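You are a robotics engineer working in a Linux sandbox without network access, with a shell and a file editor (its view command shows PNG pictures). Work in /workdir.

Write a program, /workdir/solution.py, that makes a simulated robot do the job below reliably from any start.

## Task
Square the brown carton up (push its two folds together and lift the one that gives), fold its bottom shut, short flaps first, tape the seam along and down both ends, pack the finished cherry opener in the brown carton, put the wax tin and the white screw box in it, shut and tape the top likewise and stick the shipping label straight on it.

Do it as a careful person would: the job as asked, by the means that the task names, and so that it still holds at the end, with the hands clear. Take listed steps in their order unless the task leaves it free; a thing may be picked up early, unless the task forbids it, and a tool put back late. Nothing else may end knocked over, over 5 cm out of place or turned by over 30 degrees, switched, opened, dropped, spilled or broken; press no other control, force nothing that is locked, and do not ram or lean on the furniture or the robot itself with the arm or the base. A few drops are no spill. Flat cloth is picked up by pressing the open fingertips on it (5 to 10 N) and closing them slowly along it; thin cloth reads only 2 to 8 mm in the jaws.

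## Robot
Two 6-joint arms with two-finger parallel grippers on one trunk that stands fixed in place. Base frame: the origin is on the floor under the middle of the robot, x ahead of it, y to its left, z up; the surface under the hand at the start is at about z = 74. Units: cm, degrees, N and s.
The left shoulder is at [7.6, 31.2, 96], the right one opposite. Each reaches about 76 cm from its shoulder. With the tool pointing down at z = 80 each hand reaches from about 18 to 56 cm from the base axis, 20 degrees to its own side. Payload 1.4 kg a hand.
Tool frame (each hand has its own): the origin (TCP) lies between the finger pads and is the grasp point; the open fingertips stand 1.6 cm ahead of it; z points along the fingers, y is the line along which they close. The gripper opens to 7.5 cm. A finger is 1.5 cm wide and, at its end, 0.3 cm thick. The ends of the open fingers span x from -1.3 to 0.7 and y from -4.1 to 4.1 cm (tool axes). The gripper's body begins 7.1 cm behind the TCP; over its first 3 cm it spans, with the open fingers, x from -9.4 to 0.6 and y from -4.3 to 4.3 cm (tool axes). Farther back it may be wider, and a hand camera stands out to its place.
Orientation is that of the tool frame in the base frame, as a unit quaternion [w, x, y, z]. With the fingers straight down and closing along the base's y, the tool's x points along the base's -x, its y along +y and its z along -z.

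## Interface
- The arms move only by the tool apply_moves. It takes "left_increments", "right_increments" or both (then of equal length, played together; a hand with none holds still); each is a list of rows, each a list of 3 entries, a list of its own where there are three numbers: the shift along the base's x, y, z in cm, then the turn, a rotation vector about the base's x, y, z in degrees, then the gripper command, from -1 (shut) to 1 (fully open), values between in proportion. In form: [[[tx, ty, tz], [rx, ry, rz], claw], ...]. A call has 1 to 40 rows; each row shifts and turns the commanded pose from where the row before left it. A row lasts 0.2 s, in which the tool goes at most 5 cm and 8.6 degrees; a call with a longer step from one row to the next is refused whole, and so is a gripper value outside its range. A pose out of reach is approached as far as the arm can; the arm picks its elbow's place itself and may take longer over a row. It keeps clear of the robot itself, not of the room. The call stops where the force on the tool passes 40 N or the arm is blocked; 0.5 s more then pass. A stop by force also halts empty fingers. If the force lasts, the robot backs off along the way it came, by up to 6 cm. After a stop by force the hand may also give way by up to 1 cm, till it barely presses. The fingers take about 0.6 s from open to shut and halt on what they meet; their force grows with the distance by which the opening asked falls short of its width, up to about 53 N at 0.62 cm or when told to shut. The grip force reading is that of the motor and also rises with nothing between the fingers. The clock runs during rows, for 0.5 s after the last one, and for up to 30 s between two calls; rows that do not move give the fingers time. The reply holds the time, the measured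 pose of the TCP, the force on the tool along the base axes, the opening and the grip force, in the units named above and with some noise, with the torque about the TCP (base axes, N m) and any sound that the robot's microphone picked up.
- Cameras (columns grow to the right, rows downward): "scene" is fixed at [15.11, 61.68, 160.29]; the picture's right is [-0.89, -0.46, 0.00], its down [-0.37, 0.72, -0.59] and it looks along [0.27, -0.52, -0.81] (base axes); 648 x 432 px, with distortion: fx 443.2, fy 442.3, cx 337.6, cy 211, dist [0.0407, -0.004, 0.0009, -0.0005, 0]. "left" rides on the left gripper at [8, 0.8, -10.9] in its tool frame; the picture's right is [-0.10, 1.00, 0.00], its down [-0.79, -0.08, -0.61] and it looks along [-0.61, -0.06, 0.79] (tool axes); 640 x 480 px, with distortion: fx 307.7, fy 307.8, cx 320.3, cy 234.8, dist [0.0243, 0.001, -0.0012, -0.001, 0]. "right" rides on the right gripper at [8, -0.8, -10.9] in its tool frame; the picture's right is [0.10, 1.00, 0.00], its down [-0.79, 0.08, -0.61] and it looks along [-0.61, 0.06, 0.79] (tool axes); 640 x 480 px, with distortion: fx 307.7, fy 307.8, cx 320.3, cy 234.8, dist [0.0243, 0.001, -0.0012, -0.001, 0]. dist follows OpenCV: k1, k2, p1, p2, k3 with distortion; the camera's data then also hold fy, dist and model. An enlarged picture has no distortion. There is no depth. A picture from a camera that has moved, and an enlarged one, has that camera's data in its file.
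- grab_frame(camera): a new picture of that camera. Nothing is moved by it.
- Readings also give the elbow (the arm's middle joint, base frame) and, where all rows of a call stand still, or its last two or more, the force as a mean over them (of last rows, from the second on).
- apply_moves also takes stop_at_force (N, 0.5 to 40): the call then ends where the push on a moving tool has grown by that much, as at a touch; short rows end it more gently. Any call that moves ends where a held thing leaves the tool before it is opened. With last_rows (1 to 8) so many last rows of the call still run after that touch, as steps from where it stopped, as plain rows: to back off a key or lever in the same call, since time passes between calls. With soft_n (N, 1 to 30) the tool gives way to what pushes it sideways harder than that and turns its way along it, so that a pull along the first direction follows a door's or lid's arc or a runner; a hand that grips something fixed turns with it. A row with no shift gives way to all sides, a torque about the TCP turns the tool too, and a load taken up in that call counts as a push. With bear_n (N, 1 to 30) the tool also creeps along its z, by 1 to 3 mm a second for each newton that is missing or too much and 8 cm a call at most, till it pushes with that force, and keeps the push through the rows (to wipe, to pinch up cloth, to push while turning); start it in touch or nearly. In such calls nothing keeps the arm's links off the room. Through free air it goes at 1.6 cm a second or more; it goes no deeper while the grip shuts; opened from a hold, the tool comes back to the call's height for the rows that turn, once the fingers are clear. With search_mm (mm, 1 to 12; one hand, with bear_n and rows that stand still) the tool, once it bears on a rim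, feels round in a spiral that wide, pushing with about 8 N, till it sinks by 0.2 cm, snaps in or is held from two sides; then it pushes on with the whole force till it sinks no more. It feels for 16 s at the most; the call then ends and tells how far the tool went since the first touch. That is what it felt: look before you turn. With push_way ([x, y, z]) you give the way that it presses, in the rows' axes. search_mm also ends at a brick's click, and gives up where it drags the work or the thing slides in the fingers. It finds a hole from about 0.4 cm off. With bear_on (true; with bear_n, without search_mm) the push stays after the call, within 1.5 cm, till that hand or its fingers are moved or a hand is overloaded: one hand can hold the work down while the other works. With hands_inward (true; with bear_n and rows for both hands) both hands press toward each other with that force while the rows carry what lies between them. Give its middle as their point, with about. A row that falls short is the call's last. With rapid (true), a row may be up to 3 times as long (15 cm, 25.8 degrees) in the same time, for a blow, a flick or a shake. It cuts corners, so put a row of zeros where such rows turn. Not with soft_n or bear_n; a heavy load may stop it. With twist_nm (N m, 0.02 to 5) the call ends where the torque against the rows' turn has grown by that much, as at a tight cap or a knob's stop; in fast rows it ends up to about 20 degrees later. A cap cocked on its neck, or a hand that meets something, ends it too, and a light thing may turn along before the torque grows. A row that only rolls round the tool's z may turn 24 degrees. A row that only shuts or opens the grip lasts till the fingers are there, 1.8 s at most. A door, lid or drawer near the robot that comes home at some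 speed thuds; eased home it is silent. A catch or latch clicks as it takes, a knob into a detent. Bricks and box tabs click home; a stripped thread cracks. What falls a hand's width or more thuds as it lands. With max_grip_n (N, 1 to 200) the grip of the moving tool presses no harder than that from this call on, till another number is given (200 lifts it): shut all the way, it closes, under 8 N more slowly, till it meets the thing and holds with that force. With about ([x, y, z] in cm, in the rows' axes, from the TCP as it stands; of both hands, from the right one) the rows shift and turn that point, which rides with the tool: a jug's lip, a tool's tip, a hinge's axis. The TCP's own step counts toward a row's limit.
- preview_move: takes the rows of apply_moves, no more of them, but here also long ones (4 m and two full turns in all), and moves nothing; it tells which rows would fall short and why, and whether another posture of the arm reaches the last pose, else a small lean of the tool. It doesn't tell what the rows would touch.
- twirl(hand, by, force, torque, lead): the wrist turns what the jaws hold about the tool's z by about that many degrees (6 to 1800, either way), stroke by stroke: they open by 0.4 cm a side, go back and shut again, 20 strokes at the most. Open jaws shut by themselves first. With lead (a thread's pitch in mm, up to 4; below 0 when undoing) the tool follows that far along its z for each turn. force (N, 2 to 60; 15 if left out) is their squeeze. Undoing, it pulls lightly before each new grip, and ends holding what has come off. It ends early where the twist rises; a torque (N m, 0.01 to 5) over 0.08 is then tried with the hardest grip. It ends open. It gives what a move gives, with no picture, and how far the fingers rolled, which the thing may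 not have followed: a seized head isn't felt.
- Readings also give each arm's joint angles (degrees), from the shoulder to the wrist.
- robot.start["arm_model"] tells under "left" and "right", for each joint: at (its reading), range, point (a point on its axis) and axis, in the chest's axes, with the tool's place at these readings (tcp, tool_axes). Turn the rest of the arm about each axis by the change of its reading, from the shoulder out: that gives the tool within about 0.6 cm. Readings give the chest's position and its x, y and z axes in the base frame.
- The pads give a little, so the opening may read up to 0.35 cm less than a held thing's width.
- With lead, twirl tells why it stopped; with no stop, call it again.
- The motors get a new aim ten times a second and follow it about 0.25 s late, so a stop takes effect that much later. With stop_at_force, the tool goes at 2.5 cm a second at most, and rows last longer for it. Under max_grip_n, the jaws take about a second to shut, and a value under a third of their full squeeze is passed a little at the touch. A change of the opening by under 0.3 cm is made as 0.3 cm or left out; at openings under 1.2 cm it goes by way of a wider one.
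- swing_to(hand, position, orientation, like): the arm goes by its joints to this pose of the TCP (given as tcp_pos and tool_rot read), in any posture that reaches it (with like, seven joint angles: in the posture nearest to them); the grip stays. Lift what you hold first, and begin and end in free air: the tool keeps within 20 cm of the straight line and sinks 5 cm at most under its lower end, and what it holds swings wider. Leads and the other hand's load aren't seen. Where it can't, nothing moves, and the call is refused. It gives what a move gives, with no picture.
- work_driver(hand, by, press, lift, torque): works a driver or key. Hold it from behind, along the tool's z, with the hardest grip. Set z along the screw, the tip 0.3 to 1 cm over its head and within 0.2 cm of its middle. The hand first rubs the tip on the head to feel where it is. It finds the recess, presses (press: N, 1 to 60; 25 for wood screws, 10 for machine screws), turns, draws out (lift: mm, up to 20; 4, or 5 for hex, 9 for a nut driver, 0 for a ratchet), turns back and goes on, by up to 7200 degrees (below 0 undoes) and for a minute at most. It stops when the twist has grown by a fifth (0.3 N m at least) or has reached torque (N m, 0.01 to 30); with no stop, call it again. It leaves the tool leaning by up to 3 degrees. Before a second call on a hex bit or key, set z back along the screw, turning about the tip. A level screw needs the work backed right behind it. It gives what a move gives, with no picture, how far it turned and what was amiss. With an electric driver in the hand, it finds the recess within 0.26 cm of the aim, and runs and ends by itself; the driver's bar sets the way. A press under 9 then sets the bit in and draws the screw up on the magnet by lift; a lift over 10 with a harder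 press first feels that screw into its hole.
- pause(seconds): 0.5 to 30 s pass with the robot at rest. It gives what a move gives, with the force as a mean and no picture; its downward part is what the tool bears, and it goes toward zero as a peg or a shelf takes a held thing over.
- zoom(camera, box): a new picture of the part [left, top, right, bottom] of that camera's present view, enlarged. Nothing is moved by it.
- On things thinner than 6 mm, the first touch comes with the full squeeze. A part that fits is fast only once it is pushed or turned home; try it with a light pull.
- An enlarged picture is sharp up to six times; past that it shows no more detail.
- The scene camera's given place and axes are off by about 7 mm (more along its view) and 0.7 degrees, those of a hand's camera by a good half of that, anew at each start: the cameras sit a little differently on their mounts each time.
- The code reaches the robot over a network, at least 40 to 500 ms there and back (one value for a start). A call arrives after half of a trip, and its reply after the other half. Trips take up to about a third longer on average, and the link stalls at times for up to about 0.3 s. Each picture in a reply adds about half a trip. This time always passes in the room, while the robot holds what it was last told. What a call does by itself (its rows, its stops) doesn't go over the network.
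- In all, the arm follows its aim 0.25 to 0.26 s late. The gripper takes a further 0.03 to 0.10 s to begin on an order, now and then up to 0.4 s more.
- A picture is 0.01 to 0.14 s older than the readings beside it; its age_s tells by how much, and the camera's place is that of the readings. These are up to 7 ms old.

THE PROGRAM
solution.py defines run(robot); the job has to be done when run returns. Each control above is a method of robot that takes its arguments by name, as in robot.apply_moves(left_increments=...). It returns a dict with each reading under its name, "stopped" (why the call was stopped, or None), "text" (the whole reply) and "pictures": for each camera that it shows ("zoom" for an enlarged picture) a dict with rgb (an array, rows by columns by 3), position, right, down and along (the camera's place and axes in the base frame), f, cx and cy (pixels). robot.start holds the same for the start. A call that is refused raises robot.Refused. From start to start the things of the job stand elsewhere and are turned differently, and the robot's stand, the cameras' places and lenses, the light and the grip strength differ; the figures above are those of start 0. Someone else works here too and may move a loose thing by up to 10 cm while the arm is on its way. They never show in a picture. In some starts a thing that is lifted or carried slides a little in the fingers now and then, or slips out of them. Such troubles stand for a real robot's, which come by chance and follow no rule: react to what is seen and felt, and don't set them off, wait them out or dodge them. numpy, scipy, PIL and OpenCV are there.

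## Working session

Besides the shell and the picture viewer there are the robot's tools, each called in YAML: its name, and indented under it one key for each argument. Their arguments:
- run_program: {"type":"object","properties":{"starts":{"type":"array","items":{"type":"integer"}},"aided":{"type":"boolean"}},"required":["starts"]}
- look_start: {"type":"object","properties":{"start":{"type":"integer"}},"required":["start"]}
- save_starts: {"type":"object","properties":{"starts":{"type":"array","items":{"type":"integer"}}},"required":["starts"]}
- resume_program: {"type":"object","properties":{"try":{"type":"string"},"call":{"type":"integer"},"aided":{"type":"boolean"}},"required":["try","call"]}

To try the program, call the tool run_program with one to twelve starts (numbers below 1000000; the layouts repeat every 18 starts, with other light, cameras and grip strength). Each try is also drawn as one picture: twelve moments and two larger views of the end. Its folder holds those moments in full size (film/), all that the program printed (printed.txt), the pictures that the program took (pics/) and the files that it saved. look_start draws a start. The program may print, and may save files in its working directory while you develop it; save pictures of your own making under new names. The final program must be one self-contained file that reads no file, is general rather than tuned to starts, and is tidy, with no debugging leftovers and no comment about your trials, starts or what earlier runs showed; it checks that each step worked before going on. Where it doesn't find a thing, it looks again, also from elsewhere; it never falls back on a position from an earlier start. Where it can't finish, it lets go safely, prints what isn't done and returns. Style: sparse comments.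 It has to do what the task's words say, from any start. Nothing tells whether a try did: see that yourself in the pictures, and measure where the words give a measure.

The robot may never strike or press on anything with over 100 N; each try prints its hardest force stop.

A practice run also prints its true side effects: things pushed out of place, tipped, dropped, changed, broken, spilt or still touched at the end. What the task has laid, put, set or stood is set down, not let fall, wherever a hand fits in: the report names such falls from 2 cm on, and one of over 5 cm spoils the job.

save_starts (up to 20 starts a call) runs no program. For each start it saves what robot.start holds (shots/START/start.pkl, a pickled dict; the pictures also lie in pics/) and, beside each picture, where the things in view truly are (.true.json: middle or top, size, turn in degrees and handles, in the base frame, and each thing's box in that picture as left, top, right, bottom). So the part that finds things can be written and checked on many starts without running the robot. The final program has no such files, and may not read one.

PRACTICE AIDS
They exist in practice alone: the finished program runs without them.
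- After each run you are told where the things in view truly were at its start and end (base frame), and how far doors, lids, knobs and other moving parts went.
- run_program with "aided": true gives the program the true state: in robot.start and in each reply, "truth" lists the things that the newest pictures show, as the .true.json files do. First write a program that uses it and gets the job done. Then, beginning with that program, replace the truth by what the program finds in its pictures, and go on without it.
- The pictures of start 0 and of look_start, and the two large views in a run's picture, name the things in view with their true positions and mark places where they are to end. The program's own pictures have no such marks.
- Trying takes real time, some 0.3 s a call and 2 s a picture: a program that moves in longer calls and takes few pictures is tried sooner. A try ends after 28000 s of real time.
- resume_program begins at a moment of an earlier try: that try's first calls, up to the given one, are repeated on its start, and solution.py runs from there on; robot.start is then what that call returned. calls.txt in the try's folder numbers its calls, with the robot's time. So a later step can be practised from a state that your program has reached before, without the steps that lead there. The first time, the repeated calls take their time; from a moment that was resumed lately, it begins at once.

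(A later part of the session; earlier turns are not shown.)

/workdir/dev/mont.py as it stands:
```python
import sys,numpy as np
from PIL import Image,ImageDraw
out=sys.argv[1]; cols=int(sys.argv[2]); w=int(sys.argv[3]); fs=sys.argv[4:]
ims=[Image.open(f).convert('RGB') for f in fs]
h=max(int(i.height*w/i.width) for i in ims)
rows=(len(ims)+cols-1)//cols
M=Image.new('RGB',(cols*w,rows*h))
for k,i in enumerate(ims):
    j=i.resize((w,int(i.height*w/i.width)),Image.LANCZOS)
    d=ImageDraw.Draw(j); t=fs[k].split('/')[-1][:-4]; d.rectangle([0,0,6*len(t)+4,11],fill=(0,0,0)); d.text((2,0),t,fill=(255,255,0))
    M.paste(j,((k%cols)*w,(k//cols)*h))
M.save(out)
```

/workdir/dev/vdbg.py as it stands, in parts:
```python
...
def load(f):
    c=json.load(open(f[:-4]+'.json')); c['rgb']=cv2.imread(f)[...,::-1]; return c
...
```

```bash
cd /workdir/dev; cat vis.py vdbg.py c1.py c2.py mk.py last.sh py
```

```text
import cv2

TABLE = 74.0
BOARD = 0.36
LONG, WIDE, HIGH, FLAP = 30.36, 16.76, 12.1, 8.2
CUBE = np.array([[i, j, k] for i in (-1, 1) for j in (-1, 1) for k in (-1, 1)]) / 2
CUBE_EDGES = np.array([(a, a | m) for a in range(8) for m in (1, 2, 4) if not a & m])


def block(centre, size, R=np.eye(3)):
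    return np.asarray(centre, float) + (CUBE * size) @ R.T, CUBE_EDGES


def prism(outline, low, high):
    n = len(outline)
    corners = np.array([[*p, z] for z in (low, high) for p in outline])
    rims = [(k + i, k + (i + 1) % n) for k in (0, n) for i in range(n)]
    return corners, np.array(rims + [(i, i + n) for i in range(n)])


def drum(x, y, radius, low, high, n=24):
    a = np.arange(n) * 2 * np.pi / n
    return prism(np.c_[x + radius * np.cos(a), y + radius * np.sin(a)], low, high)


def placed(solids, p, R):
    return [(corners @ R.T + p, edges) for corners, edges in solids]


def hand_solids(opening):
    parts = [block((-4, 0, -10.8), (11, 11.5, 7.8))]
    for s in (-1, 1):
        corners = [(x, s * (opening / 2 + y), z) for x, y, z in (
            (0.7, 0, 1.6), (-1.3, 0, 1.6), (-1.3, 0.4, 1.6), (0.7, 0.4, 1.6), (0.8, 0, -7.1), (-9.4, 0, -7.1),
            (0.8, 2.8, -6.5), (0.8, 2.6, -4.5), (-4, 3, -5))]
        parts.append((np.array(corners), None))
    return parts


class View:
    """An undistorted picture with the pose of its camera."""

    def __init__(self, picture):
        self.f, self.mid = picture["f"], vec(picture["cx"], picture["cy"])
        K = np.array([[self.f, 0, self.mid[0]], [0, self.f, self.mid[1]], [0, 0, 1]])
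        lens = K.copy()
        lens[1, 1] = picture.get("fy", self.f)
        height, width = picture["rgb"].shape[:2]
        u, v = cv2.initUndistortRectifyMap(lens, np.array(picture.get("dist", [0.0] * 5)), None, K, (width, height), cv2.CV_32F)
        rgb = cv2.remap(np.ascontiguousarray(picture["rgb"]), u, v, cv2.INTER_LINEAR, borderMode=cv2.BORDER_REPLICATE)
        self.rgb = cv2.GaussianBlur(rgb.astype(np.float32), (0, 0), 0.8)
        self.size = vec(width, height)
        self.eye = np.array(picture["position"], float)
        self.R = axes(picture["along"], x=np.array(picture["right"], float))
        self.hidden = (u < 0) | (v < 0) | (u > width - 1) | (v > height - 1)
        self.balance((0, 0))

    def balance(self, cast):
        r, g, b = np.log(self.rgb + 6).transpose(2, 0, 1)
        self.red, self.yellow = r - g - np.float32(cast[0]), g - b - np.float32(cast[1])
        self.bright = self.rgb.max(2)

    def project(self, points):
        d = (np.asarray(points) - self.eye) @ self.R
        return self.mid + self.f * d[..., :2] / np.maximum(d[..., 2:], 0.5)

    def ray(self, uv):
        xy = (np.asarray(uv, float) - self.mid) / self.f
        return np.concatenate([xy, np.ones_like(xy[..., :1])], -1) @ self.R.T

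    def onto(self, uv, point, normal=EZ):
        d = self.ray(uv)
        return self.eye + d * (np.dot(point - self.eye, normal) / (d @ normal))[..., None]

    def sample(self, image, uv, outside=0.0):
        grid = np.asarray(uv, np.float32)
        grid = grid.reshape(-1, grid.shape[-2], 2)
        got = cv2.remap(np.asarray(image, np.float32), grid, None, cv2.INTER_LINEAR, borderValue=outside)
        return got.reshape(np.shape(uv)[:-1] + image.shape[2:])

    def paint(self, solids, grow=0):
        mask = np.zeros(self.rgb.shape[:2], np.uint8)
        for corners, _ in solids:
            depth = (corners - self.eye) @ self.R[:, 2] - 1
            ahead, behind = corners[depth > 0], corners[depth <= 0]
            if len(ahead):
                share = depth[depth > 0][:, None] / (depth[depth > 0][:, None] - depth[depth <= 0])
                cuts = ahead[:, None] + (behind - ahead[:, None]) * share[..., None]
                uv = self.project(np.vstack([ahead, cuts.reshape(-1, 3)]))
                cv2.fillConvexPoly(mask, cv2.convexHull(np.round(uv * 8).astype(np.int32)), 1, shift=3)
        return (cv2.dilate(mask, np.ones((2 * grow + 1,) * 2, np.uint8)) if grow else mask) > 0


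def ramp(x, low, high):
    return np.clip((x - low) / (high - low), 0, 1)


def cardness(v):
    return ramp(v.red + v.yellow, 0.2, 0.36) * ramp(v.red, 0.0, 0.08) * ramp(v.bright, 25, 45)


def outline(view, solids, pitch=6):
    """Points of the solids' edges on their common silhouette: corner pairs, shares between them, outward normals."""
    corners = np.vstack([c for c, _ in solids])
    firsts = np.cumsum([0] + [len(c) for c, _ in solids])
    edges = np.vstack([e + k for (_, e), k in zip(solids, firsts)])
    span = np.linalg.norm(np.diff(view.project(corners)[edges], axis=1)[:, 0], axis=1)
    count = np.clip(np.round(span / pitch), span > 2.5, 80).astype(int)
    pairs = np.repeat(edges, count, axis=0)
    share = np.concatenate([(np.arange(n) + 0.5) / max(n, 1) for n in count])[:, None]
    a, b = corners[pairs[:, 0]], corners[pairs[:, 1]]
    points = a + (b - a) * share
    uv = view.project(points)
    way = view.project(points + (b - a) * 1e-3) - uv
    normal = way[:, ::-1] * (1, -1) / (np.linalg.norm(way, axis=1, keepdims=True) + 1e-12)
    mask = view.paint(solids)
    one, other = (view.sample(mask, uv + s * normal) for s in (1.5, -1.5))
    keep = (np.abs(one - other) > 0.7) & ((points - view.eye) @ view.R[:, 2] > 3)
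    keep &= np.all((uv > 6) & (uv < view.size - 7), axis=1)
    return pairs[keep], share[keep], (normal * np.sign(other - one)[:, None])[keep]


def find_edges(view, score, uv, normal, reach):
    """How far along each normal the thing ends in the picture, whether it does, and whether that can be seen."""
    steps = np.arange(-reach - 4, reach + 5)
    lines = uv[:, None] + normal[:, None] * steps[:, None]
    p, hidden = view.sample(score, lines), view.sample(view.hidden, lines, 1.0) > 0
    k = np.arange(4, len(steps) - 4)
    drop = (p[:, k - 2] + p[:, k - 3] - p[:, k + 2] - p[:, k + 3]) / 2
    drop[hidden[:, k - 4] | hidden[:, k] | hidden[:, k + 4]] = 0
    change = np.linalg.norm(np.gradient(view.sample(view.rgb, lines), axis=1), axis=2)
    sharp = change[:, k] / (change[:, k] + 15)
    best = np.argmax((drop > 0.4) * (drop + sharp) * (1 - 0.35 * np.abs(steps[k]) / reach), axis=1)
    rows = np.arange(len(uv))
    near = k[best][:, None] + np.arange(-2, 3)
    weight = change[rows[:, None], near] ** 2 + 1e-6
    return (steps[near] * weight).sum(1) / weight.sum(1), drop[rows, best] > 0.4, ~hidden[:, reach:reach + 9].any(1)


def fit(views, model, scores, guess, spread, aim=None, reaches=(24, 14, 8, 4, 3), start=None):
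    """Fit a model's silhouette to pictures. Returns the parameters and the share of the outline that matches."""
    guess, spread = np.array(guess, float), np.array(spread, float)
    x = guess.copy() if start is None else np.array(start, float)
    free = np.flatnonzero(spread)

    def seen(x, marks):
        if aim:
            aim(x)
        corners = np.vstack([c for c, _ in model(x)])
        return [v.project(corners[p[:, 0]] * (1 - s) + corners[p[:, 1]] * s) for v, (p, s, _) in zip(views, marks)]

    def across(x, marks):
        return np.concatenate([(uv * m[2]).sum(1) for uv, m in zip(seen(x, marks), marks)])

    for reach in reaches:
        if aim:
            aim(x)
        marks = [outline(v, model(x)) for v in views]
        found = [find_edges(v, s, uv, m[2], reach) for v, s, uv, m in zip(views, scores, seen(x, marks), marks) if len(uv)]
        if not found:
            return x, 0.0
        shift, good, clear = (np.concatenate(part) for part in zip(*found))
        now = across(x, marks)
        slope = np.column_stack([across(x + np.eye(len(x))[i] * spread[i] * 0.01, marks) - now for i in free]) * 100
        step = np.zeros(len(free))
        for scale in (reach, reach / 2, reach / 4, reach / 4):
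            w = good / (1 + ((shift - slope @ step) / scale) ** 2) / (4 + reach) ** 2 * 4
            step = np.linalg.solve(slope.T @ (slope * w[:, None]) + np.eye(len(free)),
                                   slope.T @ (w * shift) - (x - guess)[free] / spread[free])
        x[free] += step * spread[free]
    if aim:
        aim(x)
    fit.last = np.sqrt(np.mean((shift - slope @ step)[good] ** 2)) if good.any() else 9, clear.sum()
    return x, np.sum(good & (np.abs(shift - slope @ step) < 2)) / max(clear.sum(), 12)


def carton_solids(shear=90, bottom=(0, 0, 0, 0), top=(0, 0, 0, 0)):
    """The carton lying on its front wall, bottom toward -x. Flap angles: front, left, back, right."""
    up = rx(-shear) @ -EY * WIDE + EZ * BOARD * np.cos(np.radians(shear))
    folds = [-EY * LONG / 2, EY * LONG / 2, EY * LONG / 2 + up, -EY * LONG / 2 + up]
    solids = []
    for i in range(4):
        a, b = folds[i], folds[(i + 1) % 4]
        R = np.column_stack([EX, unit(b - a), np.cross(EX, unit(b - a))])
        length, half = np.linalg.norm(b - a), HIGH / 2 + 0.12 - BOARD * (i % 2)
        solids.append(block((a + b) / 2, (2 * half, length, BOARD), R))
        for end, angles in ((-1, bottom), (1, top)):
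            F = R @ ry(-end * angles[i])
            solids.append(block((a + b) / 2 + end * (half * EX + FLAP / 2 * F[:, 0]), (FLAP, length - 0.5, BOARD), F))
    return solids
import pickle,json,glob,sys
exec(open('/workdir/dev/kin.py').read()+open('/workdir/dev/vis.py').read())
np.set_printoptions(precision=2,suppress=True,linewidth=200)
def load(f):
    c=json.load(open(f[:-4]+'.json')); c['rgb']=cv2.imread(f)[...,::-1]; return c
def draw(v,solids,im=None,col=(255,0,255)):
    im=v.rgb.astype(np.uint8).copy() if im is None else im
    cs,_=cv2.findContours(v.paint(solids).astype(np.uint8),cv2.RETR_LIST,cv2.CHAIN_APPROX_NONE); cv2.drawContours(im,cs,-1,col,1); return im
def mont(ims,cols=3,w=640,f='/workdir/dev/m.png'):
    ims=[cv2.resize(i,(w,w*3//4),interpolation=cv2.INTER_AREA) for i in ims]
    while len(ims)%cols: ims.append(ims[0]*0)
    cv2.imwrite(f,np.vstack([np.hstack(ims[i:i+cols]) for i in range(0,len(ims),cols)])[...,::-1])
COL=[(255,0,0),(0,150,0),(0,0,255),(255,140,0),(200,0,200),(0,170,170),(0,0,0)]
def plot(series,title=''):
    im=np.full((300,400,3),255,np.uint8); P=np.vstack([np.c_[x,y] for x,y in series]); lo,hi=np.minimum(P.min(0),0),np.maximum(P.max(0),0)
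    f=lambda p:((np.array(p)-lo)/(hi-lo+1e-9)*[380,-265]+[10,290]).astype(int)
    o=f([0,0]); im[o[1]]=160; im[:,o[0]]=160
    for (x,y),c in zip(series,COL*9):
        for p in np.c_[x,y]: cv2.circle(im,f(p),2,c,-1)
    cv2.putText(im,f'{title} x {lo[0]:.1f}..{hi[0]:.1f} y {lo[1]:.1f}..{hi[1]:.1f}',(5,15),0,.5,(0,0,0)); return im
from vdbg import *
ims=[]
def tips(v,p,R,card):
    a,b=v.project([p+R@vec(0,s*3.9,1.6) for s in (-1,1)]); d=unit(b-a); up=vec(d[1],-d[0])
    n,lab,st,_=cv2.connectedComponentsWithStats(cv2.morphologyEx((card>.5).astype(np.uint8),cv2.MORPH_OPEN,np.ones((5,5))))
    ys,xs=np.nonzero(lab==1+st[1:,4].argmax()); hull=cv2.fillConvexPoly(np.zeros(card.shape,np.uint8),cv2.convexHull(np.c_[xs,ys]),1)
    n,lab,st,ce=cv2.connectedComponentsWithStats(cv2.erode(hull,np.ones((9,9)))*(card<.5))
    out=[]
    for t in (a,b):
        k=[i for i in range(1,n) if st[i,4]>250 and np.linalg.norm(ce[i]-t+up*40)<75]
        if not k: return
        Q=np.argwhere(lab==max(k,key=lambda i:st[i,4]))[:,::-1]; h=Q@up; out.append(Q[h>h.max()-2.5].mean(0))
    return np.array(out)
if __name__=='__main__':
  E=[]
  for s in range(36):
    S=pickle.load(open(f'/workdir/shots/{s}/start.pkl','rb'))
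    for n in ('right',):
        v=View(S['pictures'][n]); q=S[n+'_tool_rot']; R=Rot.from_quat(q[1:]+q[:1]).as_matrix(); p=np.array(S[n+'_tcp_pos'])
        t=tips(v,p,R,cardness(v))
        if t is not None and abs(t[1,1]-t[0,1]-16)<10:
            E.append(np.r_[t.ravel()])
            im=draw(v,placed(hand_solids(7.5),p,R))
            for u in t: cv2.circle(im,u.astype(int),3,(0,255,0))
            ims.append(im)
  E=np.array(E); print(len(E),np.median(E,0),E.mean(0),E.std(0),np.std(E[:,2]-E[:,0]),np.std(np.degrees(np.arctan2(E[:,3]-E[:,1],E[:,2]-E[:,0]))))
  d=v.ray(np.mean(E,0).reshape(2,2))@R; e=vec(8,-.8,-10.9); print(e+d*(12.5/d[:,2:]),R.T@v.R)
  mont([ims[i] for i in np.argsort(np.abs(E-E.mean(0)).sum(1))[:2]],2,640)
from vdbg import *
from c1 import tips
from scipy.optimize import least_squares
import scipy.sparse as sp
run=sys.argv[1]
D=pickle.load(open(f'../runs/{run}/cal.pkl','rb')); F=sorted(glob.glob(f'../runs/{run}/pics/*.png'))[3:]
for d,f in zip(D,F): d['v']=View(dict(d['pic'],rgb=cv2.imread(f)[...,::-1])); d['card']=cardness(d['v']); d['gray']=cv2.cvtColor(d['v'].rgb.astype(np.uint8),cv2.COLOR_RGB2GRAY)
mount={}
for n in SIDE:
    E=[d for d in D if d['n']==n]; v,p,R=E[0]['v'],E[0]['p'],E[0]['R']
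    t=tips(v,p,R,np.max([np.maximum(d['card'],d['v'].bright>150)*(np.arange(480)<280)[:,None] for d in E],0))
    ray=v.ray(t)@R; T=np.array([[.35,-4,1.6],[.35,4,1.6]]); k=np.linalg.lstsq(np.c_[-ray[0],ray[1]],T[1]-T[0],rcond=None)[0]
    e=(T-ray*k[:,None]).mean(0); mount[n]=(e,R.T@v.R); print(n,e)
    print('  grey',np.std([[d['v'].red[420:,250:390].mean(),d['v'].yellow[420:,250:390].mean()] for d in E],0),'card',np.std([[np.median(x[d['card']>.9]) for x in (d['v'].red,d['v'].yellow,d['v'].bright)] for d in E],0))
sol=placed(carton_solids(2),vec(39.5,2.2,74.18),np.eye(3))
def pose(d,x,m=(0,0,0)):
    W=turn(x[:3]); R=W@d['R']; p=d['p']+x[3:6]; e,Rc=mount[d['n']]; M=turn(m)
    return p+R@M@e,R@M@Rc,p,R
sift=cv2.SIFT_create(900,contrastThreshold=0.02)
for d in D:
    v=d['v']
    def aim(x): v.eye,v.R=pose(d,x)[:2]
    aim(np.zeros(6)); v.hidden|=v.paint(placed(hand_solids(7.5),d['p'],d['R']),4)
    d['x'],d['ok']=fit([v],lambda x:sol,[d['card']],np.zeros(6),[3,3,3,.7,.7,.7],aim,(36,24,14,8,4,3))
    pr,sh,no=outline(v,sol); co=np.vstack([c for c,_ in sol]); P=co[pr[:,0]]*(1-sh)+co[pr[:,1]]*sh; uv=v.project(P)
    s,g,c=find_edges(v,d['card'],uv,no,3); d['edge']=(P[g],no[g],((uv*no).sum(1)+s)[g]); d['rms']=fit.last[0]
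    k,de=sift.detectAndCompute(d['gray'],(~cv2.dilate(v.hidden.astype(np.uint8),np.ones((15,15))).astype(bool)).astype(np.uint8)); d['k']=np.array([q.pt for q in k])-.25; d['de']=de; d['ray']=v.ray(d['k'])
print('match',np.percentile([d['ok'] for d in D],[0,10,50]),'rms',np.percentile([d['rms'] for d in D],[50,90]))
bf=cv2.BFMatcher(); I=[];J=[];A=[];B=[]
for i,a in enumerate(D):
    for j,b in enumerate(D[:i]):
        m=[(x.queryIdx,x.trainIdx) for x,y in bf.knnMatch(a['de'],b['de'],2) if x.distance<.62*y.distance]
        if len(m)<6: continue
        m=np.array(m); nrm=np.cross(a['v'].eye-b['v'].eye,a['ray'][m[:,0]]); nrm/=np.linalg.norm(nrm,axis=1)[:,None]
        m=m[np.abs((nrm*b['ray'][m[:,1]]).sum(1))<.03][:40]
        I+=[i]*len(m);J+=[j]*len(m);A.append(a['ray'][m[:,0]]@a['v'].R);B.append(b['ray'][m[:,1]]@b['v'].R)
I=np.array(I);J=np.array(J);A=np.vstack(A);B=np.vstack(B); print(len(I),'matches')
N=len(D); sg=vec(4,4,4,1,1,1); own=np.concatenate([[i]*len(d['edge'][0]) for i,d in enumerate(D)])
def res(x):
    x=x.reshape(N,6); Ps=[pose(d,y) for d,y in zip(D,x)]; e=np.array([p[0] for p in Ps]); R=np.array([p[1] for p in Ps]); r=[]
    for d,p in zip(D,Ps): d['v'].eye,d['v'].R=p[:2]; r.append((d['v'].project(d['edge'][0])*d['edge'][1]).sum(1)-d['edge'][2])
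    a=np.einsum('nij,nj->ni',R[I],A); b=np.einsum('nij,nj->ni',R[J],B); t=e[I]-e[J]; na=np.cross(t,a); nb=np.cross(t,b)
    return np.r_[np.concatenate(r)*.5,308*(na*b).sum(1)/np.sqrt((na**2).sum(1)+(nb**2).sum(1))*2,(x/sg).ravel()]
x=np.concatenate([d['x'] for d in D])
for it in range(3):
    r=res(x); Jm=sp.hstack([sp.csc_matrix(((res(x+np.eye(6*N)[i]*1e-3)-r)*1e3)[:,None]) for i in range(6*N)]).tocsr(); st=np.zeros(6*N)
    for sc in (6,3,2,1.5,1.5):
        w=1/(1+((r+Jm@st)/sc)**2); st=-np.linalg.solve((Jm.T@sp.diags(w)@Jm).toarray(),Jm.T@(w*r))
    x=x+st
r=res(x); print('edge',np.median(abs(r[:len(own)]))*2,np.median(r[:len(own)])*2,'sift',np.median(abs(r[len(own):-6*N]))/2)
x=x.reshape(N,6); print('rot',np.percentile(np.linalg.norm(x[:,:3],axis=1),[10,50,90]),'pos',np.percentile(np.linalg.norm(x[:,3:],axis=1),[10,50,90]))
pickle.dump([dict(n=d['n'],q=d['q'],q0=d['q0'],qc=d['qc'],x=y,p=d['p'],R=d['R']) for d,y in zip(D,x)],open(f'/tmp/{run}.pkl','wb'))
"""mk.py exp.py [run call] : builds solution.py for an experiment (optionally for a resume)"""
import sys,pickle,glob
src=''.join(open(f'/workdir/dev/{f}').read() for f in ['kin.py','mot.py','dbg.py'])
files=[a for a in sys.argv[1:] if a.endswith('.py')]; rest=[a for a in sys.argv[1:] if not a.endswith('.py')]
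if rest:
    run=glob.glob(f'/workdir/runs/{int(rest[0]):03d}_*')[0]; call=int(rest[1])
    L=pickle.load(open(glob.glob(run+'/**/log.pkl',recursive=True)[0],'rb'))
    e=[x for x in L if x[0]<=call][-1]
    src+='\nRESUME='+repr((call,{n:(p.tolist(),R.tolist(),c) for n,(p,R,c) in e[1].items()}))+'\n'
for f in files: src+=open('/workdir/dev/'+f).read()
open('/workdir/solution.py','w').write(src)
#!/bin/bash
# last.sh [cols width pattern]
cd /workdir; R=$(ls -d runs/* | tail -1); cut -c1-260 $R/printed.txt | tail -${N:-70}; F=$(ls $R/${3:-s[0-9]*}.png 2>/dev/null); [ -n "$F" ] && python3 dev/mont.py dev/m.png ${1:-3} ${2:-520} $F; date
#!/bin/bash
PYTHONPATH=$PYTHONPATH:/workdir/dev OMP_NUM_THREADS=1 OPENBLAS_NUM_THREADS=1 exec python3 "$@"
```

```bash
cd /workdir/dev; for f in exp2 exp3 exp6 exp7 exp11 exp12 exp17 exp18 exp19 c4 s5; do echo "## $f"; cat $f.py; done
```

```text
## exp2
def run(robot):
    b=boot(robot)
    T=TR(b); C=np.array(T['carton']['centre']);C[2]=74; Y=rz(T['carton']['yaw']+90)
    W=lambda u,v,z: C+Y@vec(u,v,z)
    RL=lambda a: Y@rx(-a)@DOWN
    RR=lambda a: Y@rx(a)@DOWN
    def det():
        T=TR(b); print('      fold',T['back wall']['pivot'],T['back wall']['now'],'tipR',tp(b.R).round(2).tolist(),'tipL',tp(b.L).round(2).tolist())
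    l0=35;r0=28
    b.move(left=[tip(W(-8,17.5,22),RL(l0),-1),tip(W(0,17,15),RL(l0)),tip(W(0,16.5,3),RL(l0))],right=[tip(W(0,-33,15),RR(r0),-1),tip(W(0,-32.7,3),RR(r0))])
    b.move(left=[push('left',W(0,16.5,0),RL(l0),[0,0,-5])],right=[push('right',W(0,-32.7,0),RR(r0),[0,0,-5])],step=0.6)
    zl,zr=tp(b.L)[2]-74,tp(b.R)[2]-74; print(zl,zr)
    b.move(left=[tip(W(0,16,zl),RL(l0))],right=[tip(W(0,-32.5,zr+0.8),RR(r0))],step=0.6)
    for i in range(2): track(b,right=tip(W(0,-32.2,zr+0.8),RR(r0)))
    dz=b.R.cp[2]-b.R.p[2]
    for F,z in [(3,0),(8,0),(12,1),(15,1),(18,1),(21,1),(24,1),(27,1),(30,1),(33,1)]:
        b.move(left=[push('left',W(0,15.3-F*.04,zl),RL(l0),Y@vec(0,-F,-1))],right=[push('right',W(0,-31.7+F*.04,zr+0.8+dz+z),RR(r0),Y@vec(0,F,0))],step=0.5)
        peek(b);det()
        if TR(b)['left wall']['now']>10: break
    shot(b,'all','scene',W(0,-10,8),35)
## exp3
def run(robot):
    b=boot(robot)
    C=vec(39.5,12.2,74); Y=np.eye(3)
    W=lambda u,v,z: C+Y@vec(u,v,z)
    RL=lambda a: Y@rx(-a)@DOWN
    RR=lambda a: Y@rx(a)@DOWN
    def st(a):
        s,c=np.sin(np.radians(a)),np.cos(np.radians(a))
        sh=-12*min(1,(1-c))
        d=unit(vec(0,30+16.4*c,-16.4*s))
        F=np.interp(a,[10,20,35,60],[18,13,9,7])
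        return (push('left',W(0,15.2+sh,0.15),RL(np.interp(a,[30,110],[35,60])),Y@vec(0,-F*d[1],-1)),
                push('right',W(0,sh-15.1-16.4*c,0.6+16.4*s),RR(np.interp(a,[20,120],[28,20])),Y@d*F))
    prev=5
    for a in [12,20,30,45,60,75,90,100,110,120,130,120,110,100,90,80,70]:
        P=[st(x) for x in np.linspace(prev,a,5)[1:]]; prev=a
        b.move(left=[p[0] for p in P],right=[p[1] for p in P],step=0.8)
        peek(b); print('     fold',TR(b)['back wall']['pivot'],tp(b.R),tp(b.L))
        if TR(b)["left wall"]["now"]<3: return
        if a==130: shot(b,'all','scene',W(0,-10,8),35)
    b.move(right=[(b.R.cp+vec(0,-3,4),b.R.cR)])
    shot(b,'all','scene',W(0,-10,8),35)
    robot.pause(seconds=10); b.calls+=1
    peek(b)
## exp6
def run(robot):
    b=boot(robot); peek(b)
    T=TR(b); C=np.array(T['carton']['centre']);C[2]=74+8.6; Y=rz(T['carton']['yaw']+90); C=C+Y@vec(0,-0.5,0)
    b.move(left=[(b.L.cp+vec(0,3,10),b.L.cR)],right=[(b.R.cp+vec(0,-5,0),b.R.cR)])
    p0=28
    both(b,[(C+vec(0,0,8),Y,p0+20,5,0),(C,Y,p0,3,0)])
    both(b,[(C,Y,p0,0,0),(C,Y,p0,0,7)],step=0.8)
    shot(b,'a','scene',C,35)
    D=vec(38,0,74+14.4); I=np.eye(3)
    both(b,[(C+vec(0,0,6),Y,p0+15,0,7),((C+D)/2+vec(0,0,7),I,p0+45,0,7)],step=1.5,spin=5)
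    shot(b,'a','scene',C,35)
    both(b,[(D+vec(0,0,3.5),I,p0+70,0,7),(D+vec(0,0,2),I,p0+90,0,7)],step=1.5,spin=5)
    shot(b,'a','scene',C,35)
    both(b,[(D+vec(0,0,-0.2),I,p0+90,0,7)],step=0.5)
    both(b,[(D,I,p0+90,0,0),(D,I,p0+90,3,0)],step=0.8)
    shot(b,'a','scene',C,35)
## exp7
def run(robot):
    b=boot(robot)
    C=vec(38.45,0.2,94.6)
    H=('left','right')
    def sf(h,a,rho=6.0):
        s,c=sc(a); return push(h,C+vec(0,SIDE[h]*(15-rho*s+0.5*c),-0.4+rho*c+0.5*s),lean(h,85,np.interp(a,[0,60,100,135,180],[50,40,30,15,-3]),1),2*vec(0,-SIDE[h]*c,-s))
    for top,hold_ in [(150,0),(150,10),(165,0),(180,0)]:
        b.move(**chk(**{h:[sf(h,a) for a in np.linspace(70,top,7)] for h in H}),step=1.5)
        if hold_: b.take(robot.pause(seconds=hold_))
        shot(b,'s','scene',C,28)
        b.move(**{h:[sf(h,a) for a in np.linspace(top,60,7)] for h in H},step=1.5)
        peek(b)
    b.take(robot.pause(seconds=20)); peek(b)
## exp11
def cpose(b,d):
    if getattr(b.robot,'dry',0): return vec(*d[:2],94.6),rz(d[2])
    peek(b); c=TR(b)['carton']; Y=rz(c['yaw']+90); C=np.array(c['centre'])+Y@vec(8.4,0,0); C[2]=94.6
    return C,Y
def run(robot):
    b=boot(robot); C,Y=cpose(b,(39,-1.5,-5))
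    def at(h,u,z,fu=0,fz=0,ps=88,v=0,c=-1):
        s=-SIDE[h]; return push(h,C+Y@vec(s*u,v,z),lean(h,ps,45,1),Y@vec(-s*fu,0,-fz),c)
    b.move(right=[at('right',2.2,1,v=-3),at('right',3.5,5,v=-2),at('right',7,6),at('right',11,4),at('right',11,-1.5,ps=90)],left=[at('left',10,6.6,ps=65)],step=1.5)
    peek(b)
    AS=[0,10,20,30,45,60,75,90]
    XS=[-0.3,0.9,2.1,3.2,4.5,5.3,5.6,5.6]; ZS=[6.4,6.4,6.1,5.7,4.7,3.5,2.0,0.3]
    FX=[1,4,6.5,8,8,6.5,3.5,0]; FZ=[0,0.7,2.3,4.5,5.5,5.5,5.5,8]
    f=lambda a,T: np.interp(a,AS,T)
    h,o='left','right'
    for a in [0,15,30,45,60,75,90]:
        b.move(**{h:[at(h,8.4-f(a,XS),f(a,ZS),f(a,FX),f(a,FZ),65+a/4)],o:[at(o,8.9,-1.5,f(a,FX),ps=90)]},step=1.0); peek(b)
        print('      ',a,Y.T@(tp(b.arms[h])-C),felt(b.arms[h],tp(b.arms[h])),Y.T@(tp(b.arms[o])-C))
    shot(b,'l','scene',C,30)
    for i in range(4): b.take(robot.pause(seconds=30))
    b.move(**{h:[at(h,2.8,1),at(h,4,6),at(h,8,9)],o:[at(o,11,-1.5)]},step=1.5); peek(b)
    shot(b,'l','scene',C,30)
## exp12
def run(robot):
    b=boot(robot); C,Y=cpose(b,(38.35,-2.4,-10))
    def at(C,Y,z,fz=0,v=3,c=0.5): return push('left',C+Y@vec(0,v,z),Y@lean('left',90,38,1),(0,0,-fz),c)
    b.move(left=[at(C,Y,8.5),at(C,Y,6)],right=[(b.R.cp+vec(0,-3,10),b.R.cR),(vec(36,-28,104),lean('right',60,30,1))])
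    for z,F in ((4,2),(3,5),(2,8),(1,10),(0.3,13)):
        b.move(left=[at(C,Y,z,F)],step=0.7); peek(b); print('   ',Y.T@(tp(b.L)-C),felt(b.L,tp(b.L)))
    shot(b,'l','scene',C,30); gun(b)
    for f in (0.25,0.5,0.75,1):
        b.move(left=[at(C+vec(0,5,0)*f,rz(-10+30*f),0.3,13)],step=0.5,spin=3); peek(b); print('   ',tp(b.L),felt(b.L,tp(b.L)))
    shot(b,'l','scene',C,30); gun(b)
## exp17
def run(robot):
    b=boot(robot); C,Y=cpose(b,(37.85,1.8,-4))
    def go(h,v,z,t,fv=0,fz=0,step=0.7,u=0):
        s=SIDE[h]; b.move(**{h:[ghold(h,C+Y@vec(u,s*v,z),Y@GH(h,t),Y@vec(0,-s*fv,-fz))]},step=step)
        print('      rel',Y.T@(gpose(b.arms[h])[0]-C))
    b.move(left=[holder('left',C,Y,4),holder('left',C,Y,5,v=17,c=1)])
    go('right',7,1.2,10,0,5); go('right',-1,1.2,10,1,5)
    for z in (3,5,6,7,8,9,10): go('right',-1,z,10)
    shot(b,'a','left')
    G=rz(90)@GH('right',0); P=vec(31,0,99)
    b.glide(right=[ghold('right',P,G)],left=[ghold('left',P,G,w=0,c=1,back=9)])
    shot(b,'a','left'); inhand(b,b.R)
    P,G=gpose(b.R)
    b.move(left=[ghold('left',P,G,w=0,c=1)],step=1.5)
    shot(b,'a','left')
    b.move(left=[(b.L.cp,b.L.cR,-1)],max_grip_n=200)
    shot(b,'a','scene',P+vec(0,0,20),20)
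    b.move(right=[(b.R.p,b.R.R,1)],left=[ghold('left',P,G)])
    b.move(right=[ghold('right',P,G,w=0,back=9)],step=1.5)
    shot(b,'a','right'); inhand(b,b.L)
    b.glide(left=[ghold('left',C+Y@vec(0,19,4),Y@GH('left',0))],right=[(b.R.cp,b.R.cR)])
    b.glide(right=[holder('right',C,Y,8,v=12),holder('right',C,Y,3)])
    b.move(right=[holder('right',C,Y,0.3,15)],step=1)
    shot(b,'a','right'); inhand(b,b.L)
    go('left',19,-6.5,3,step=2); shot(b,'a','right'); inhand(b,b.L)
    for f in (0,1,2,3,4,5): go('left',16.6,-6.5,3,f); peek(b); inhand(b,b.L)
    go('left',16.6,-1,3,4.5); go('left',17.5,3,3); go('left',13.5,3,10); go('left',13.5,1.2,10,0,5); go('left',5,1.2,10,1,5); go('left',5,3,10)
    b.move(right=[holder('right',C,Y,4),holder('right',C,Y,5,v=19,c=1)])
    go('left',5,1.2,10,1,5,u=1); go('left',-6,1.2,10,1,5,u=1); go('left',-6,11,10); go('left',25,11,0,step=3)
    shot(b,'a','scene',C,25)
## exp18
QUIET=True
def run(robot):
    b=boot(robot); C,Y=cpose(b,(37.6,2,-3)); h='left'; a=b.L
    def go(v,z,t,fv=0,fz=0,step=0.7,u=0,pr=True):
        b.move(left=[ghold(h,C+Y@vec(u,v,z),Y@GH(h,t),Y@vec(0,-fv,-fz))],step=step); s=b.last.get('heard','')
        if pr:
            P,G=troll(b,a); print(b.calls+BASE,(u,v,z,fv,fz),'meas',Y.T@(gpose(a)[0]-C),'true',Y.T@(P-C),'ax',np.degrees(Y.T@G[:,2])[1:],'felt',felt(a,gpose(a)[0]),s)
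        return s
    go(9.7,4,10,step=3,u=2,pr=False)
    for u in (2.0,1.6,1.2,0.8,0.4,0):
        go(9.7,3,10,u=u,pr=False)
        if go(9.7,2,10,0,6,u=u): break
    for v in (8.5,7,5.5,4,2.5,1,-1,-3): go(v,2,10,1,6,u=u)
    go(-3,13,10); go(18,8,3,step=3,pr=False)
    b.glide(right=[holder('right',C,Y,8,v=12),holder('right',C,Y,3)])
    b.move(right=[holder('right',C,Y,0.3,17)],step=1)
    go(17,-4,3,step=2)
    for f in (0,1.5,2.5,3.5,4.5,5.5,6.5):
        if go(14.4,-4,3,f): break
    for z in (-5,-6,-7,-5,-3,-1,0,1): go(14.4,z,3,f)
    go(15,3,3); go(12,3,10); go(12,2,10,0,6); go(9,2,10,1,6); go(9,13,10);go(25,13,10,step=3,pr=False)
    b.move(right=[holder('right',C,Y,4),holder('right',C,Y,5,v=19,c=1)])
    shot(b,'a','scene',C,22)
## exp19
QUIET=True; STRICT=False
def run(robot):
    b=boot(robot); rs=np.random.RandomState(3); out=[]
    park={n:chain(n,vec(25*SIDE[n]*(n=='left'),-10,90,40,0,0))[2:] for n in SIDE}
    b.glide(left=[park['left']],right=[park['right']])
    for n in SIDE:
        Q=[]; s=SIDE[n]
        while len(Q)<26:
            q=rs.uniform(vec(-5,-35,40,-70,-80,-110),vec(60,50,150,85,80,110))*vec(-s,1,1,1,1,1)
            pts,_,p,R=chain(n,q); eye=p+R@vec(8,0,-10.9)
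            if unit(vec(48,8,74)-eye)@R@vec(-0.45,0,0.89)>0.92 and min(p[2],eye[2],pts[4,2]-5)>97 and min(p[0],pts[4,0],eye[0])>22 and abs(p[1])<30: Q.append(q)
        q=b.arms[n].q
        while Q:
            q=Q.pop(int(np.argmin([np.abs(x-q).sum() for x in Q]))); q0=b.arms[n].q
            b.glide(**{n:[chain(n,q)[2:]]})
            r=robot.grab_frame(camera=n); pic=r['pictures'][n]; a=b.arms[n]
            out.append(dict(n=n,qc=q,q=a.q,q0=q0,p=a.p,R=a.R,pic={k:v for k,v in pic.items() if k!='rgb'},truth=r['truth']))
        b.glide(**{n:[park[n]]})
    pickle.dump(out,open('cal.pkl','wb'))
    print(out[0]['pic'])
## c4
from c3 import *
def feats(d):
    n=d['n']; q=d['q']; pts,ax,p,R=chain(n,q); T=grav(n,q); k=np.radians(1); F={}
    tw=lambda a,c: np.r_[a,np.cross(a,p-c)*k]
    R1=rz(q[0]);R2=R1@ry(q[1]);R3=R2@ry(q[2]-90);R4=R3@ry(q[3]);R5=R4@rz(q[4])
    J=[tw(ax[j],pts[j]) for j in range(6)]
    F['off']=J
    F['bt']=[np.r_[0,0,0,e] for e in np.eye(3)]
    F['br']=[tw(e,pts[0]) for e in np.eye(3)[:2]]
    F['tt']=[np.r_[0,0,0,e] for e in R.T]
    F['tr']=[np.r_[e,0,0,0] for e in R.T]
    F['flex']=[J[j]*T[j]/s for j,s in ((1,5),(2,2),(3,1),(4,.5))]
    F['gain']=[J[j]*(q[j]-90*(j==2))/60 for j in range(6)]
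    F['cos']=[J[j]*(np.cos(np.radians(q[j]-90*(j==2)))-1)*2 for j in range(6)]
    F['dir']=[J[j]*np.tanh((q[j]-d['q0'][j])/2) for j in range(6)]
    F['sgn']=[J[j]*np.tanh(T[j]/.08) for j in (3,4)]
    F['twist']=[tw(R2[:,2],pts[2]),tw(R2[:,0],pts[2]),tw(R3[:,0],pts[3]),tw(R3[:,2],pts[3]),tw(R4[:,0],pts[4]),tw(R1[:,0],pts[1]),tw(R5[:,1],pts[4])]
    F['len']=[np.r_[0,0,0,e] for e in (R1[:,0],R1[:,1],R2[:,2],R3[:,0],R4[:,0])]
    F['wrot']=[np.r_[e,0,0,0] for e in np.eye(3)]
    return F
W=vec(1,1,1,2,2,2)
def solve(E,keys):
    A=np.vstack([np.array(sum((feats(d)[k] for k in keys),[])).T*W[:,None] for d in E]); y=np.concatenate([d['x']*W for d in E])
    c=np.linalg.solve(A.T@A+.03*np.eye(A.shape[1]),A.T@y); r=(y-A@c).reshape(-1,6)/W
    return c,np.sqrt((r[:,:3]**2).mean()),np.sqrt((r[:,3:]**2).mean())
if __name__=='__main__':
  keys=[]
  for it in range(5):
    sc={k:np.mean([solve(s[3],keys+[k])[1:] for s in S],0) for k in feats(S[0][3][0]) if k not in keys}
    k=min(sc,key=lambda k:sc[k]@[1,2]); keys.append(k); print(' '.join(f'{a}{b}' for a,b in sc.items()),'=>',k)
    if it in(1,3):
        for s in S[::2]+S[1::2]: print('   ',solve(s[3],keys)[0].round(1))
## s5
from coll import *
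n='left'
for sg in (-1,1):
 print('sg',sg,'psi',list(range(-40,181,10)))
 for x,y,z in ((29,0,84),(29,0,91),(29,6,87),(29,-6,87),(34,0,84),(34,0,91),(40,0,84),(40,0,91)):
    o=''
    for psi in range(-40,181,10):
        r=[]
        for al in range(-50,56,5):
            R=ry(psi)@axes(vec(np.sin(np.radians(al)),-np.cos(np.radians(al)),0),y=sg*EZ); q,m=solve_arm(n,vec(x,y+15.4,z)-R@vec(-.3,0,1.6),R); S=spheres(n,q)
            c=min(body(S),(S[:,2]-RAD).min()-74,boxd(S[:-4],RAD[:-4],vec(x,y,z),np.eye(3),vec(20,15.4,20)))
            r.append((m if c>.5 else -99,al))
        m,al=max(r); o+=f'{m:3.0f}/{al:<3d}' if m>0 else '   .   '
    print(x,f'{y:2d}',z,o)
```

View /workdir/start0/pics/000_scene.png

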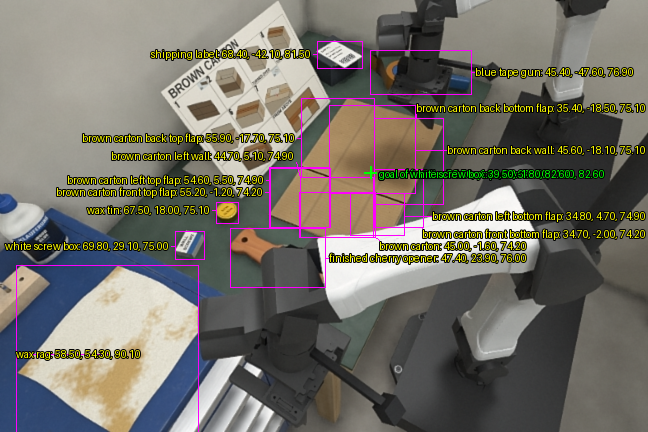

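```bash
cd /workdir; cat dev/lay.py; dev/py dev/lay.py; python3 -c "
import json
for t in json.load(open('shots/0/pics/000_scene.true.json')): print(t)
" 2>&1 | cut -c1-330
```

```text
import json,glob,numpy as np
def layout(k):
    T={}
    for s in (k,k+18):
        for f in glob.glob(f'/workdir/shots/{s}/pics/*.true.json'):
            d=json.load(open(f))
            for t in (d if isinstance(d,list) else d.get('things',d)): T.setdefault(t['name'],t)
    return T
if __name__=='__main__':
    for k in range(18):
        T=layout(k); s=f'{k:2d}'
        for n,a in (('brown carton','C'),('blue tape gun','G'),('finished cherry opener','O'),('wax tin','T'),('white screw box','B'),('shipping label','L'),('leaflet','F')):
            t=T.get(n); s+=f" {a}({t['centre'][0]:.0f},{t['centre'][1]:.0f},{t['yaw']:.0f})".ljust(17) if t else f' {a} -'.ljust(17)
        print(s,set(n for n in T if 'carton' not in n)-{'blue tape gun','finished cherry opener','wax tin','white screw box','shipping label','leaflet','wax rag'} or '')
 0 C(45,-2,-88)     G(45,-48,10)     O(47,24,175)     T(68,18,78)      B(70,29,-77)     L(68,-42,-106)   F -              
 1 C(29,5,-83)      G(30,-38,10)     O(27,33,-180)    T(48,42,-175)    B(49,34,23)      L(54,-35,-85)    F(56,8,-89)      
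 2 C(46,3,-97)      G(45,-38,10)     O(42,32,-177)    T(61,27,-13)     B(73,37,-45)     L(76,-35,-105)   F(73,-3,-91)     
 3 C(31,-8,-78)     G -              O(32,24,-175)    T(59,26,79)      B(54,17,-101)    L(56,-46,-56)    F(61,-13,-90)    
 4 C(34,-3,-90)     G -              O(34,24,180)     T(63,22,-179)    B(63,31,-32)     L(60,-44,-90)    F(68,-12,-90)    {'disc magnet'}
 5 C(47,12,-93)     G(45,-33,10)     O(44,42,-179)    T(69,30,39)      B(77,39,-104)    L(76,-30,-125)   F -              
 6 C(40,2,-81)      G(40,-38,10)     O(37,37,177)     T(57,32,-9)      B(70,27,-30)     L(64,-37,-98)    F(69,-4,-83)     
 7 C(34,2,-90)      G(35,-43,10)     O(42,32,-2)      T(62,25,-37)     B(54,-6,114)     L(60,-39,-90)    F(68,-7,-90)     
 8 C(31,2,-86)      G(30,-38,10)     O(30,34,179)     T(58,39,-120)    B(52,27,43)      L(62,-35,-93)    F(59,-2,-85)     
 9 C(40,12,-90)     G(40,-33,10)     O(39,39,180)     T(60,28,12)      B(69,40,-148)    L(64,-29,-90)    F -              
10 C(36,-8,-96)     G(35,-48,10)     O(31,22,-179)    T(50,25,150)     B(63,28,23)      L(65,-46,-81)    F(64,-12,-97)    
11 C(38,3,-77)      G -              O(46,30,179)     T(67,32,132)     B(66,17,-1)      L(77,-39,-85)    F -              
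12 C(34,7,-90)      G(35,-38,10)     O(34,34,180)     T(61,24,100)     B(62,38,-37)     L(60,-34,-90)    F(68,-2,-90)     
13 C(40,-3,-90)     G(40,-48,10)     O(39,24,180)     T(59,30,144)     B(59,1,-70)      L(64,-44,-90)    F(73,-12,-90)    
14 C(36,0,-96)      G(40,-43,10)     O(40,31,174)     T(60,29,-141)    B(64,19,111)     L(63,-39,-77)    F(70,-8,-90)     
15 C(42,10,-89)     G(45,-33,10)     O(45,42,179)     T(69,33,88)      B(74,41,-51)     L(69,-33,-74)    F -              
16 C(42,4,-76)      G(40,-38,10)     O(37,38,-179)    T(68,38,-147)    B(57,31,116)     L(72,-36,-66)    F -              
17 C(40,2,-90)      G(40,-43,10)     O(39,29,180)     T(59,36,-170)    B(69,25,140)     L(64,-39,-90)    F -              
time_s
things
```

```bash
cd /workdir; for d in runs/047_* runs/045_* runs/046_*; do echo $d; ls -la --time-style=full-iso $d | head -8 | awk '{print $7,$9}' | tr '\n' ' '; echo; tail -2 $d/calls.txt | cut -c1-200; done; python3 -c "
import json
for t in json.load(open('shots/1/pics/000_scene.true.json'))['things']: print(t)
" 2>&1 | cut -c1-300; python3 -c "
import pickle
S=pickle.load(open('shots/1/start.pkl','rb'));print(S.keys()); print(S['text'][:1500])"
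```

```text
runs/047_start17
  06:02:49.535318802 . 06:00:23.651311828 .. 06:02:41.567318421 cal.pkl 00:00:00.000000000 calls.txt 06:02:49.443318798 film 00:00:00.000000000 film.png 06:02:41.563322685 log.pkl 
106 132.3 s grab_frame
107 136.7 s apply_moves
runs/047_start35
  06:02:48.519318753 . 06:00:23.651311828 .. 06:02:40.839318386 cal.pkl 00:00:00.000000000 calls.txt 06:02:48.423318749 film 00:00:00.000000000 film.png 06:02:40.835781801 log.pkl 
106 127.9 s grab_frame
107 132.2 s apply_moves
runs/047_start53
  06:02:47.803318719 . 06:00:23.651311828 .. 06:02:38.871318292 cal.pkl 00:00:00.000000000 calls.txt 06:02:47.551318707 film 00:00:00.000000000 film.png 06:02:38.867318292 log.pkl 
106 125.8 s grab_frame
107 130.1 s apply_moves
runs/045_start9
  05:52:52.655290267 . 06:00:23.651311828 .. 00:00:00.000000000 calls.txt 05:52:52.491290260 film 00:00:00.000000000 film.png 05:52:13.079288375 log.pkl 05:52:14.216755177 pics 
256 542.6 s apply_moves
257 543.0 s zoom
runs/046_start9
  05:59:06.767308152 . 06:00:23.651311828 .. 00:00:00.000000000 calls.txt 05:59:06.707308149 film 00:00:00.000000000 film.png 05:58:19.211335741 log.pkl 05:58:21.281905306 pics 
330 640.3 s grab_frame
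331 640.8 s zoom
{'name': 'brown carton', 'centre': [29.4, 4.8, 74.2], 'size': [30.0, 12.1, 0.4], 'yaw': -83.0, 'tilt': 0, 'foot_top_z': [74.0, 74.3], 'box': [284, 316, 359, 335]}
{'name': 'finished cherry opener', 'centre': [27.2, 32.7, 76.0], 'size': [28.0, 14.6, 4.1], 'yaw': -180.0, 'tilt': 0, 'foot_top_z': [74.0, 78.1], 'handles': [[23.7, 32.7, 77.2]], 'box': [178, 333, 343, 438]}
{'name': 'brown carton inside', 'top': [24.0, 4.1, 82.6], 'size': [28.8, 15.3], 'yaw': -83.0}
{'name': 'wax tin', 'centre': [47.8, 42.0, 75.1], 'size': [5.0, 5.0, 2.2], 'yaw': -175.0, 'tilt': 0, 'foot_top_z': [74.0, 76.2]}
{'name': 'white screw box', 'centre': [49.1, 34.0, 75.0], 'size': [5.5, 4.0, 2.0], 'yaw': 23.0, 'tilt': 0, 'foot_top_z': [74.0, 76.0], 'box': [111, 323, 163, 354]}
{'name': 'shipping label', 'centre': [54.3, -34.8, 81.5], 'size': [7.6, 11.4, 0.0], 'yaw': -85.0, 'tilt': 0, 'foot_top_z': [81.4, 81.6], 'box': [311, 138, 355, 154]}
{'name': 'brown carton back wall', 'centre': [31.4, -11.6, 75.1], 'moves': 'turns', 'axis': [-0.99, -0.12, 0.0], 'pivot': [33.1, -26.5, 74.9], 'now': 178.0, 'shut_open': [90.0, 0.0], 'box': [323, 195, 420, 273]}
{'name': 'brown carton back bottom flap', 'centre': [21.2, -12.8, 75.1], 'handles': [[18.4, -18.1, 75.1]], 'moves': 'turns', 'axis': [0.12, -0.99, 0.0], 'pivot': [25.3, -12.3, 75.1], 'now': 0.0, 'shut_open': [90.0, 0.0], 'box': [393, 237, 411, 275]}
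{'name': 'brown carton front bottom flap', 'centre': [19.2, 3.6, 74.2], 'handles': [[15.3, 8.0, 74.2]], 'moves': 'turns', 'axis': [-0.12, 0.99, 0.0], 'pivot': [23.4, 4.1, 74.2], 'now': 0.0, 'shut_open': [90.0, 0.0]}
{'name': 'brown carton back top flap', 'centre': [41.5, -10.4, 75.1], 'handles': [[44.9, -10.0, 75.1]], 'moves': 'turns', 'axis': [-0.12, 0.99, 0.0], 'pivot': [37.4, -10.9, 75.1], 'now': 0.0, 'shut_open': [90.0, 0.0], 'box': [280, 190, 371, 261]}
{'name': 'brown carton left wall', 'centre': [28.6, 11.5, 74.9], 'moves': 'turns', 'axis': [-0.99, -0.12, 0.0], 'pivot': [29.6, 3.3, 75.0], 'now': 2.0, 'shut_open': [90.0, 0.0], 'box': [287, 261, 392, 333]}
{'name': 'brown carton front top flap', 'centre': [39.6, 6.0, 74.2], 'handles': [[42.9, 6.4, 74.2]], 'moves': 'turns', 'axis': [0.12, -0.99, 0.0], 'pivot': [35.4, 5.5, 74.2], 'now': 0.0, 'shut_open': [90.0, 0.0], 'box': [235, 254, 323, 319]}
{'name': 'brown carton left bottom flap', 'centre': [18.8, 10.3, 74.9], 'handles': [[15.8, 7.3, 74.9]], 'moves': 'turns', 'axis': [0.12, -0.99, 0.03], 'pivot': [23.0, 10.8, 74.9], 'now': 0.0, 'shut_open': [90.0, 0.0], 'box': [365, 273, 402, 325]}
{'name': 'brown carton left top flap', 'centre': [38.4, 12.7, 74.9], 'handles': [[41.7, 13.0, 74.9]], 'moves': 'turns', 'axis': [-0.12, 0.99, -0.03], 'pivot': [34.2, 12.2, 74.9], 'now': 0.0, 'shut_open': [90.0, 0.0], 'box': [237, 254, 325, 316]}
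{'name': 'leaflet', 'centre': [56.4, 8.3, 87.3], 'size': [42.0, 19.3, 26.5], 'yaw': -89.0, 'tilt': 0, 'foot_top_z': [74.0, 100.5], 'box': [63, 92, 309, 330]}
{'name': 'blue tape gun', 'centre': [30.4, -37.6, 76.9], 'size': [30.7, 12.5, 5.8], 'yaw': 10.0, 'tilt': 0, 'foot_top_z': [74.0, 79.8], 'handles': [[21.5, -40.9, 76.9]], 'box': [366, 151, 427, 195]}
dict_keys(['stopped', 'text', 't', 'left_tcp_pos', 'left_tool_rot', 'left_force', 'left_torque', 'left_opening', 'left_grip_force', 'left_joint angles', 'left_elbow', 'right_tcp_pos', 'right_tool_rot', 'right_force', 'right_torque', 'right_opening', 'right_grip_force', 'right_joint angles', 'right_elbow', 'chest position', 'chest axes', 'pictures', 'arm_model'])
t: 0.0
left_tcp_pos: [27.76, 28.28, 102.25]
left_tool_rot: [0.002, -0.001, 1.0, 0.003]
left_force: [0.6, -0.7, -0.6]
left_torque: [0.01, 0.02, -0.01]
left_opening: 7.5
left_grip_force: 0.0
left_joint angles: [4.0, -1.7, 0.0, 96.6, 84.9, 90.4, 4.1]
left_elbow: [7.19, 29.9, 122.4]
right_tcp_pos: [27.08, -4.61, 95.72]
right_tool_rot: [0.006, -0.001, 1.0, 0.002]
right_force: [0.3, 0.4, 0.2]
right_torque: [0.0, 0.0, 0.01]
right_opening: 7.5
right_grip_force: 0.1
right_joint angles: [45.1, 18.8, 0.0, 87.6, 72.9, 90.3, 44.9]
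right_elbow: [13.4, -22.59, 121.01]
chest position: [-0.01, 0.01, 96.01]
chest axes: [[1.0, 0.0, 0.0], [0.0, 1.0, 0.0], [0.0, 0.0, 1.0]]
```

```bash
cd /workdir; python3 dev/mont.py dev/m.png 4 400 $(ls runs/047_start35/pics/*.png | sed -n '1p;4p;8p;12p;16p;20p;24p;30p;34p;38p;44p;50p')
```

```text
(no output)
```

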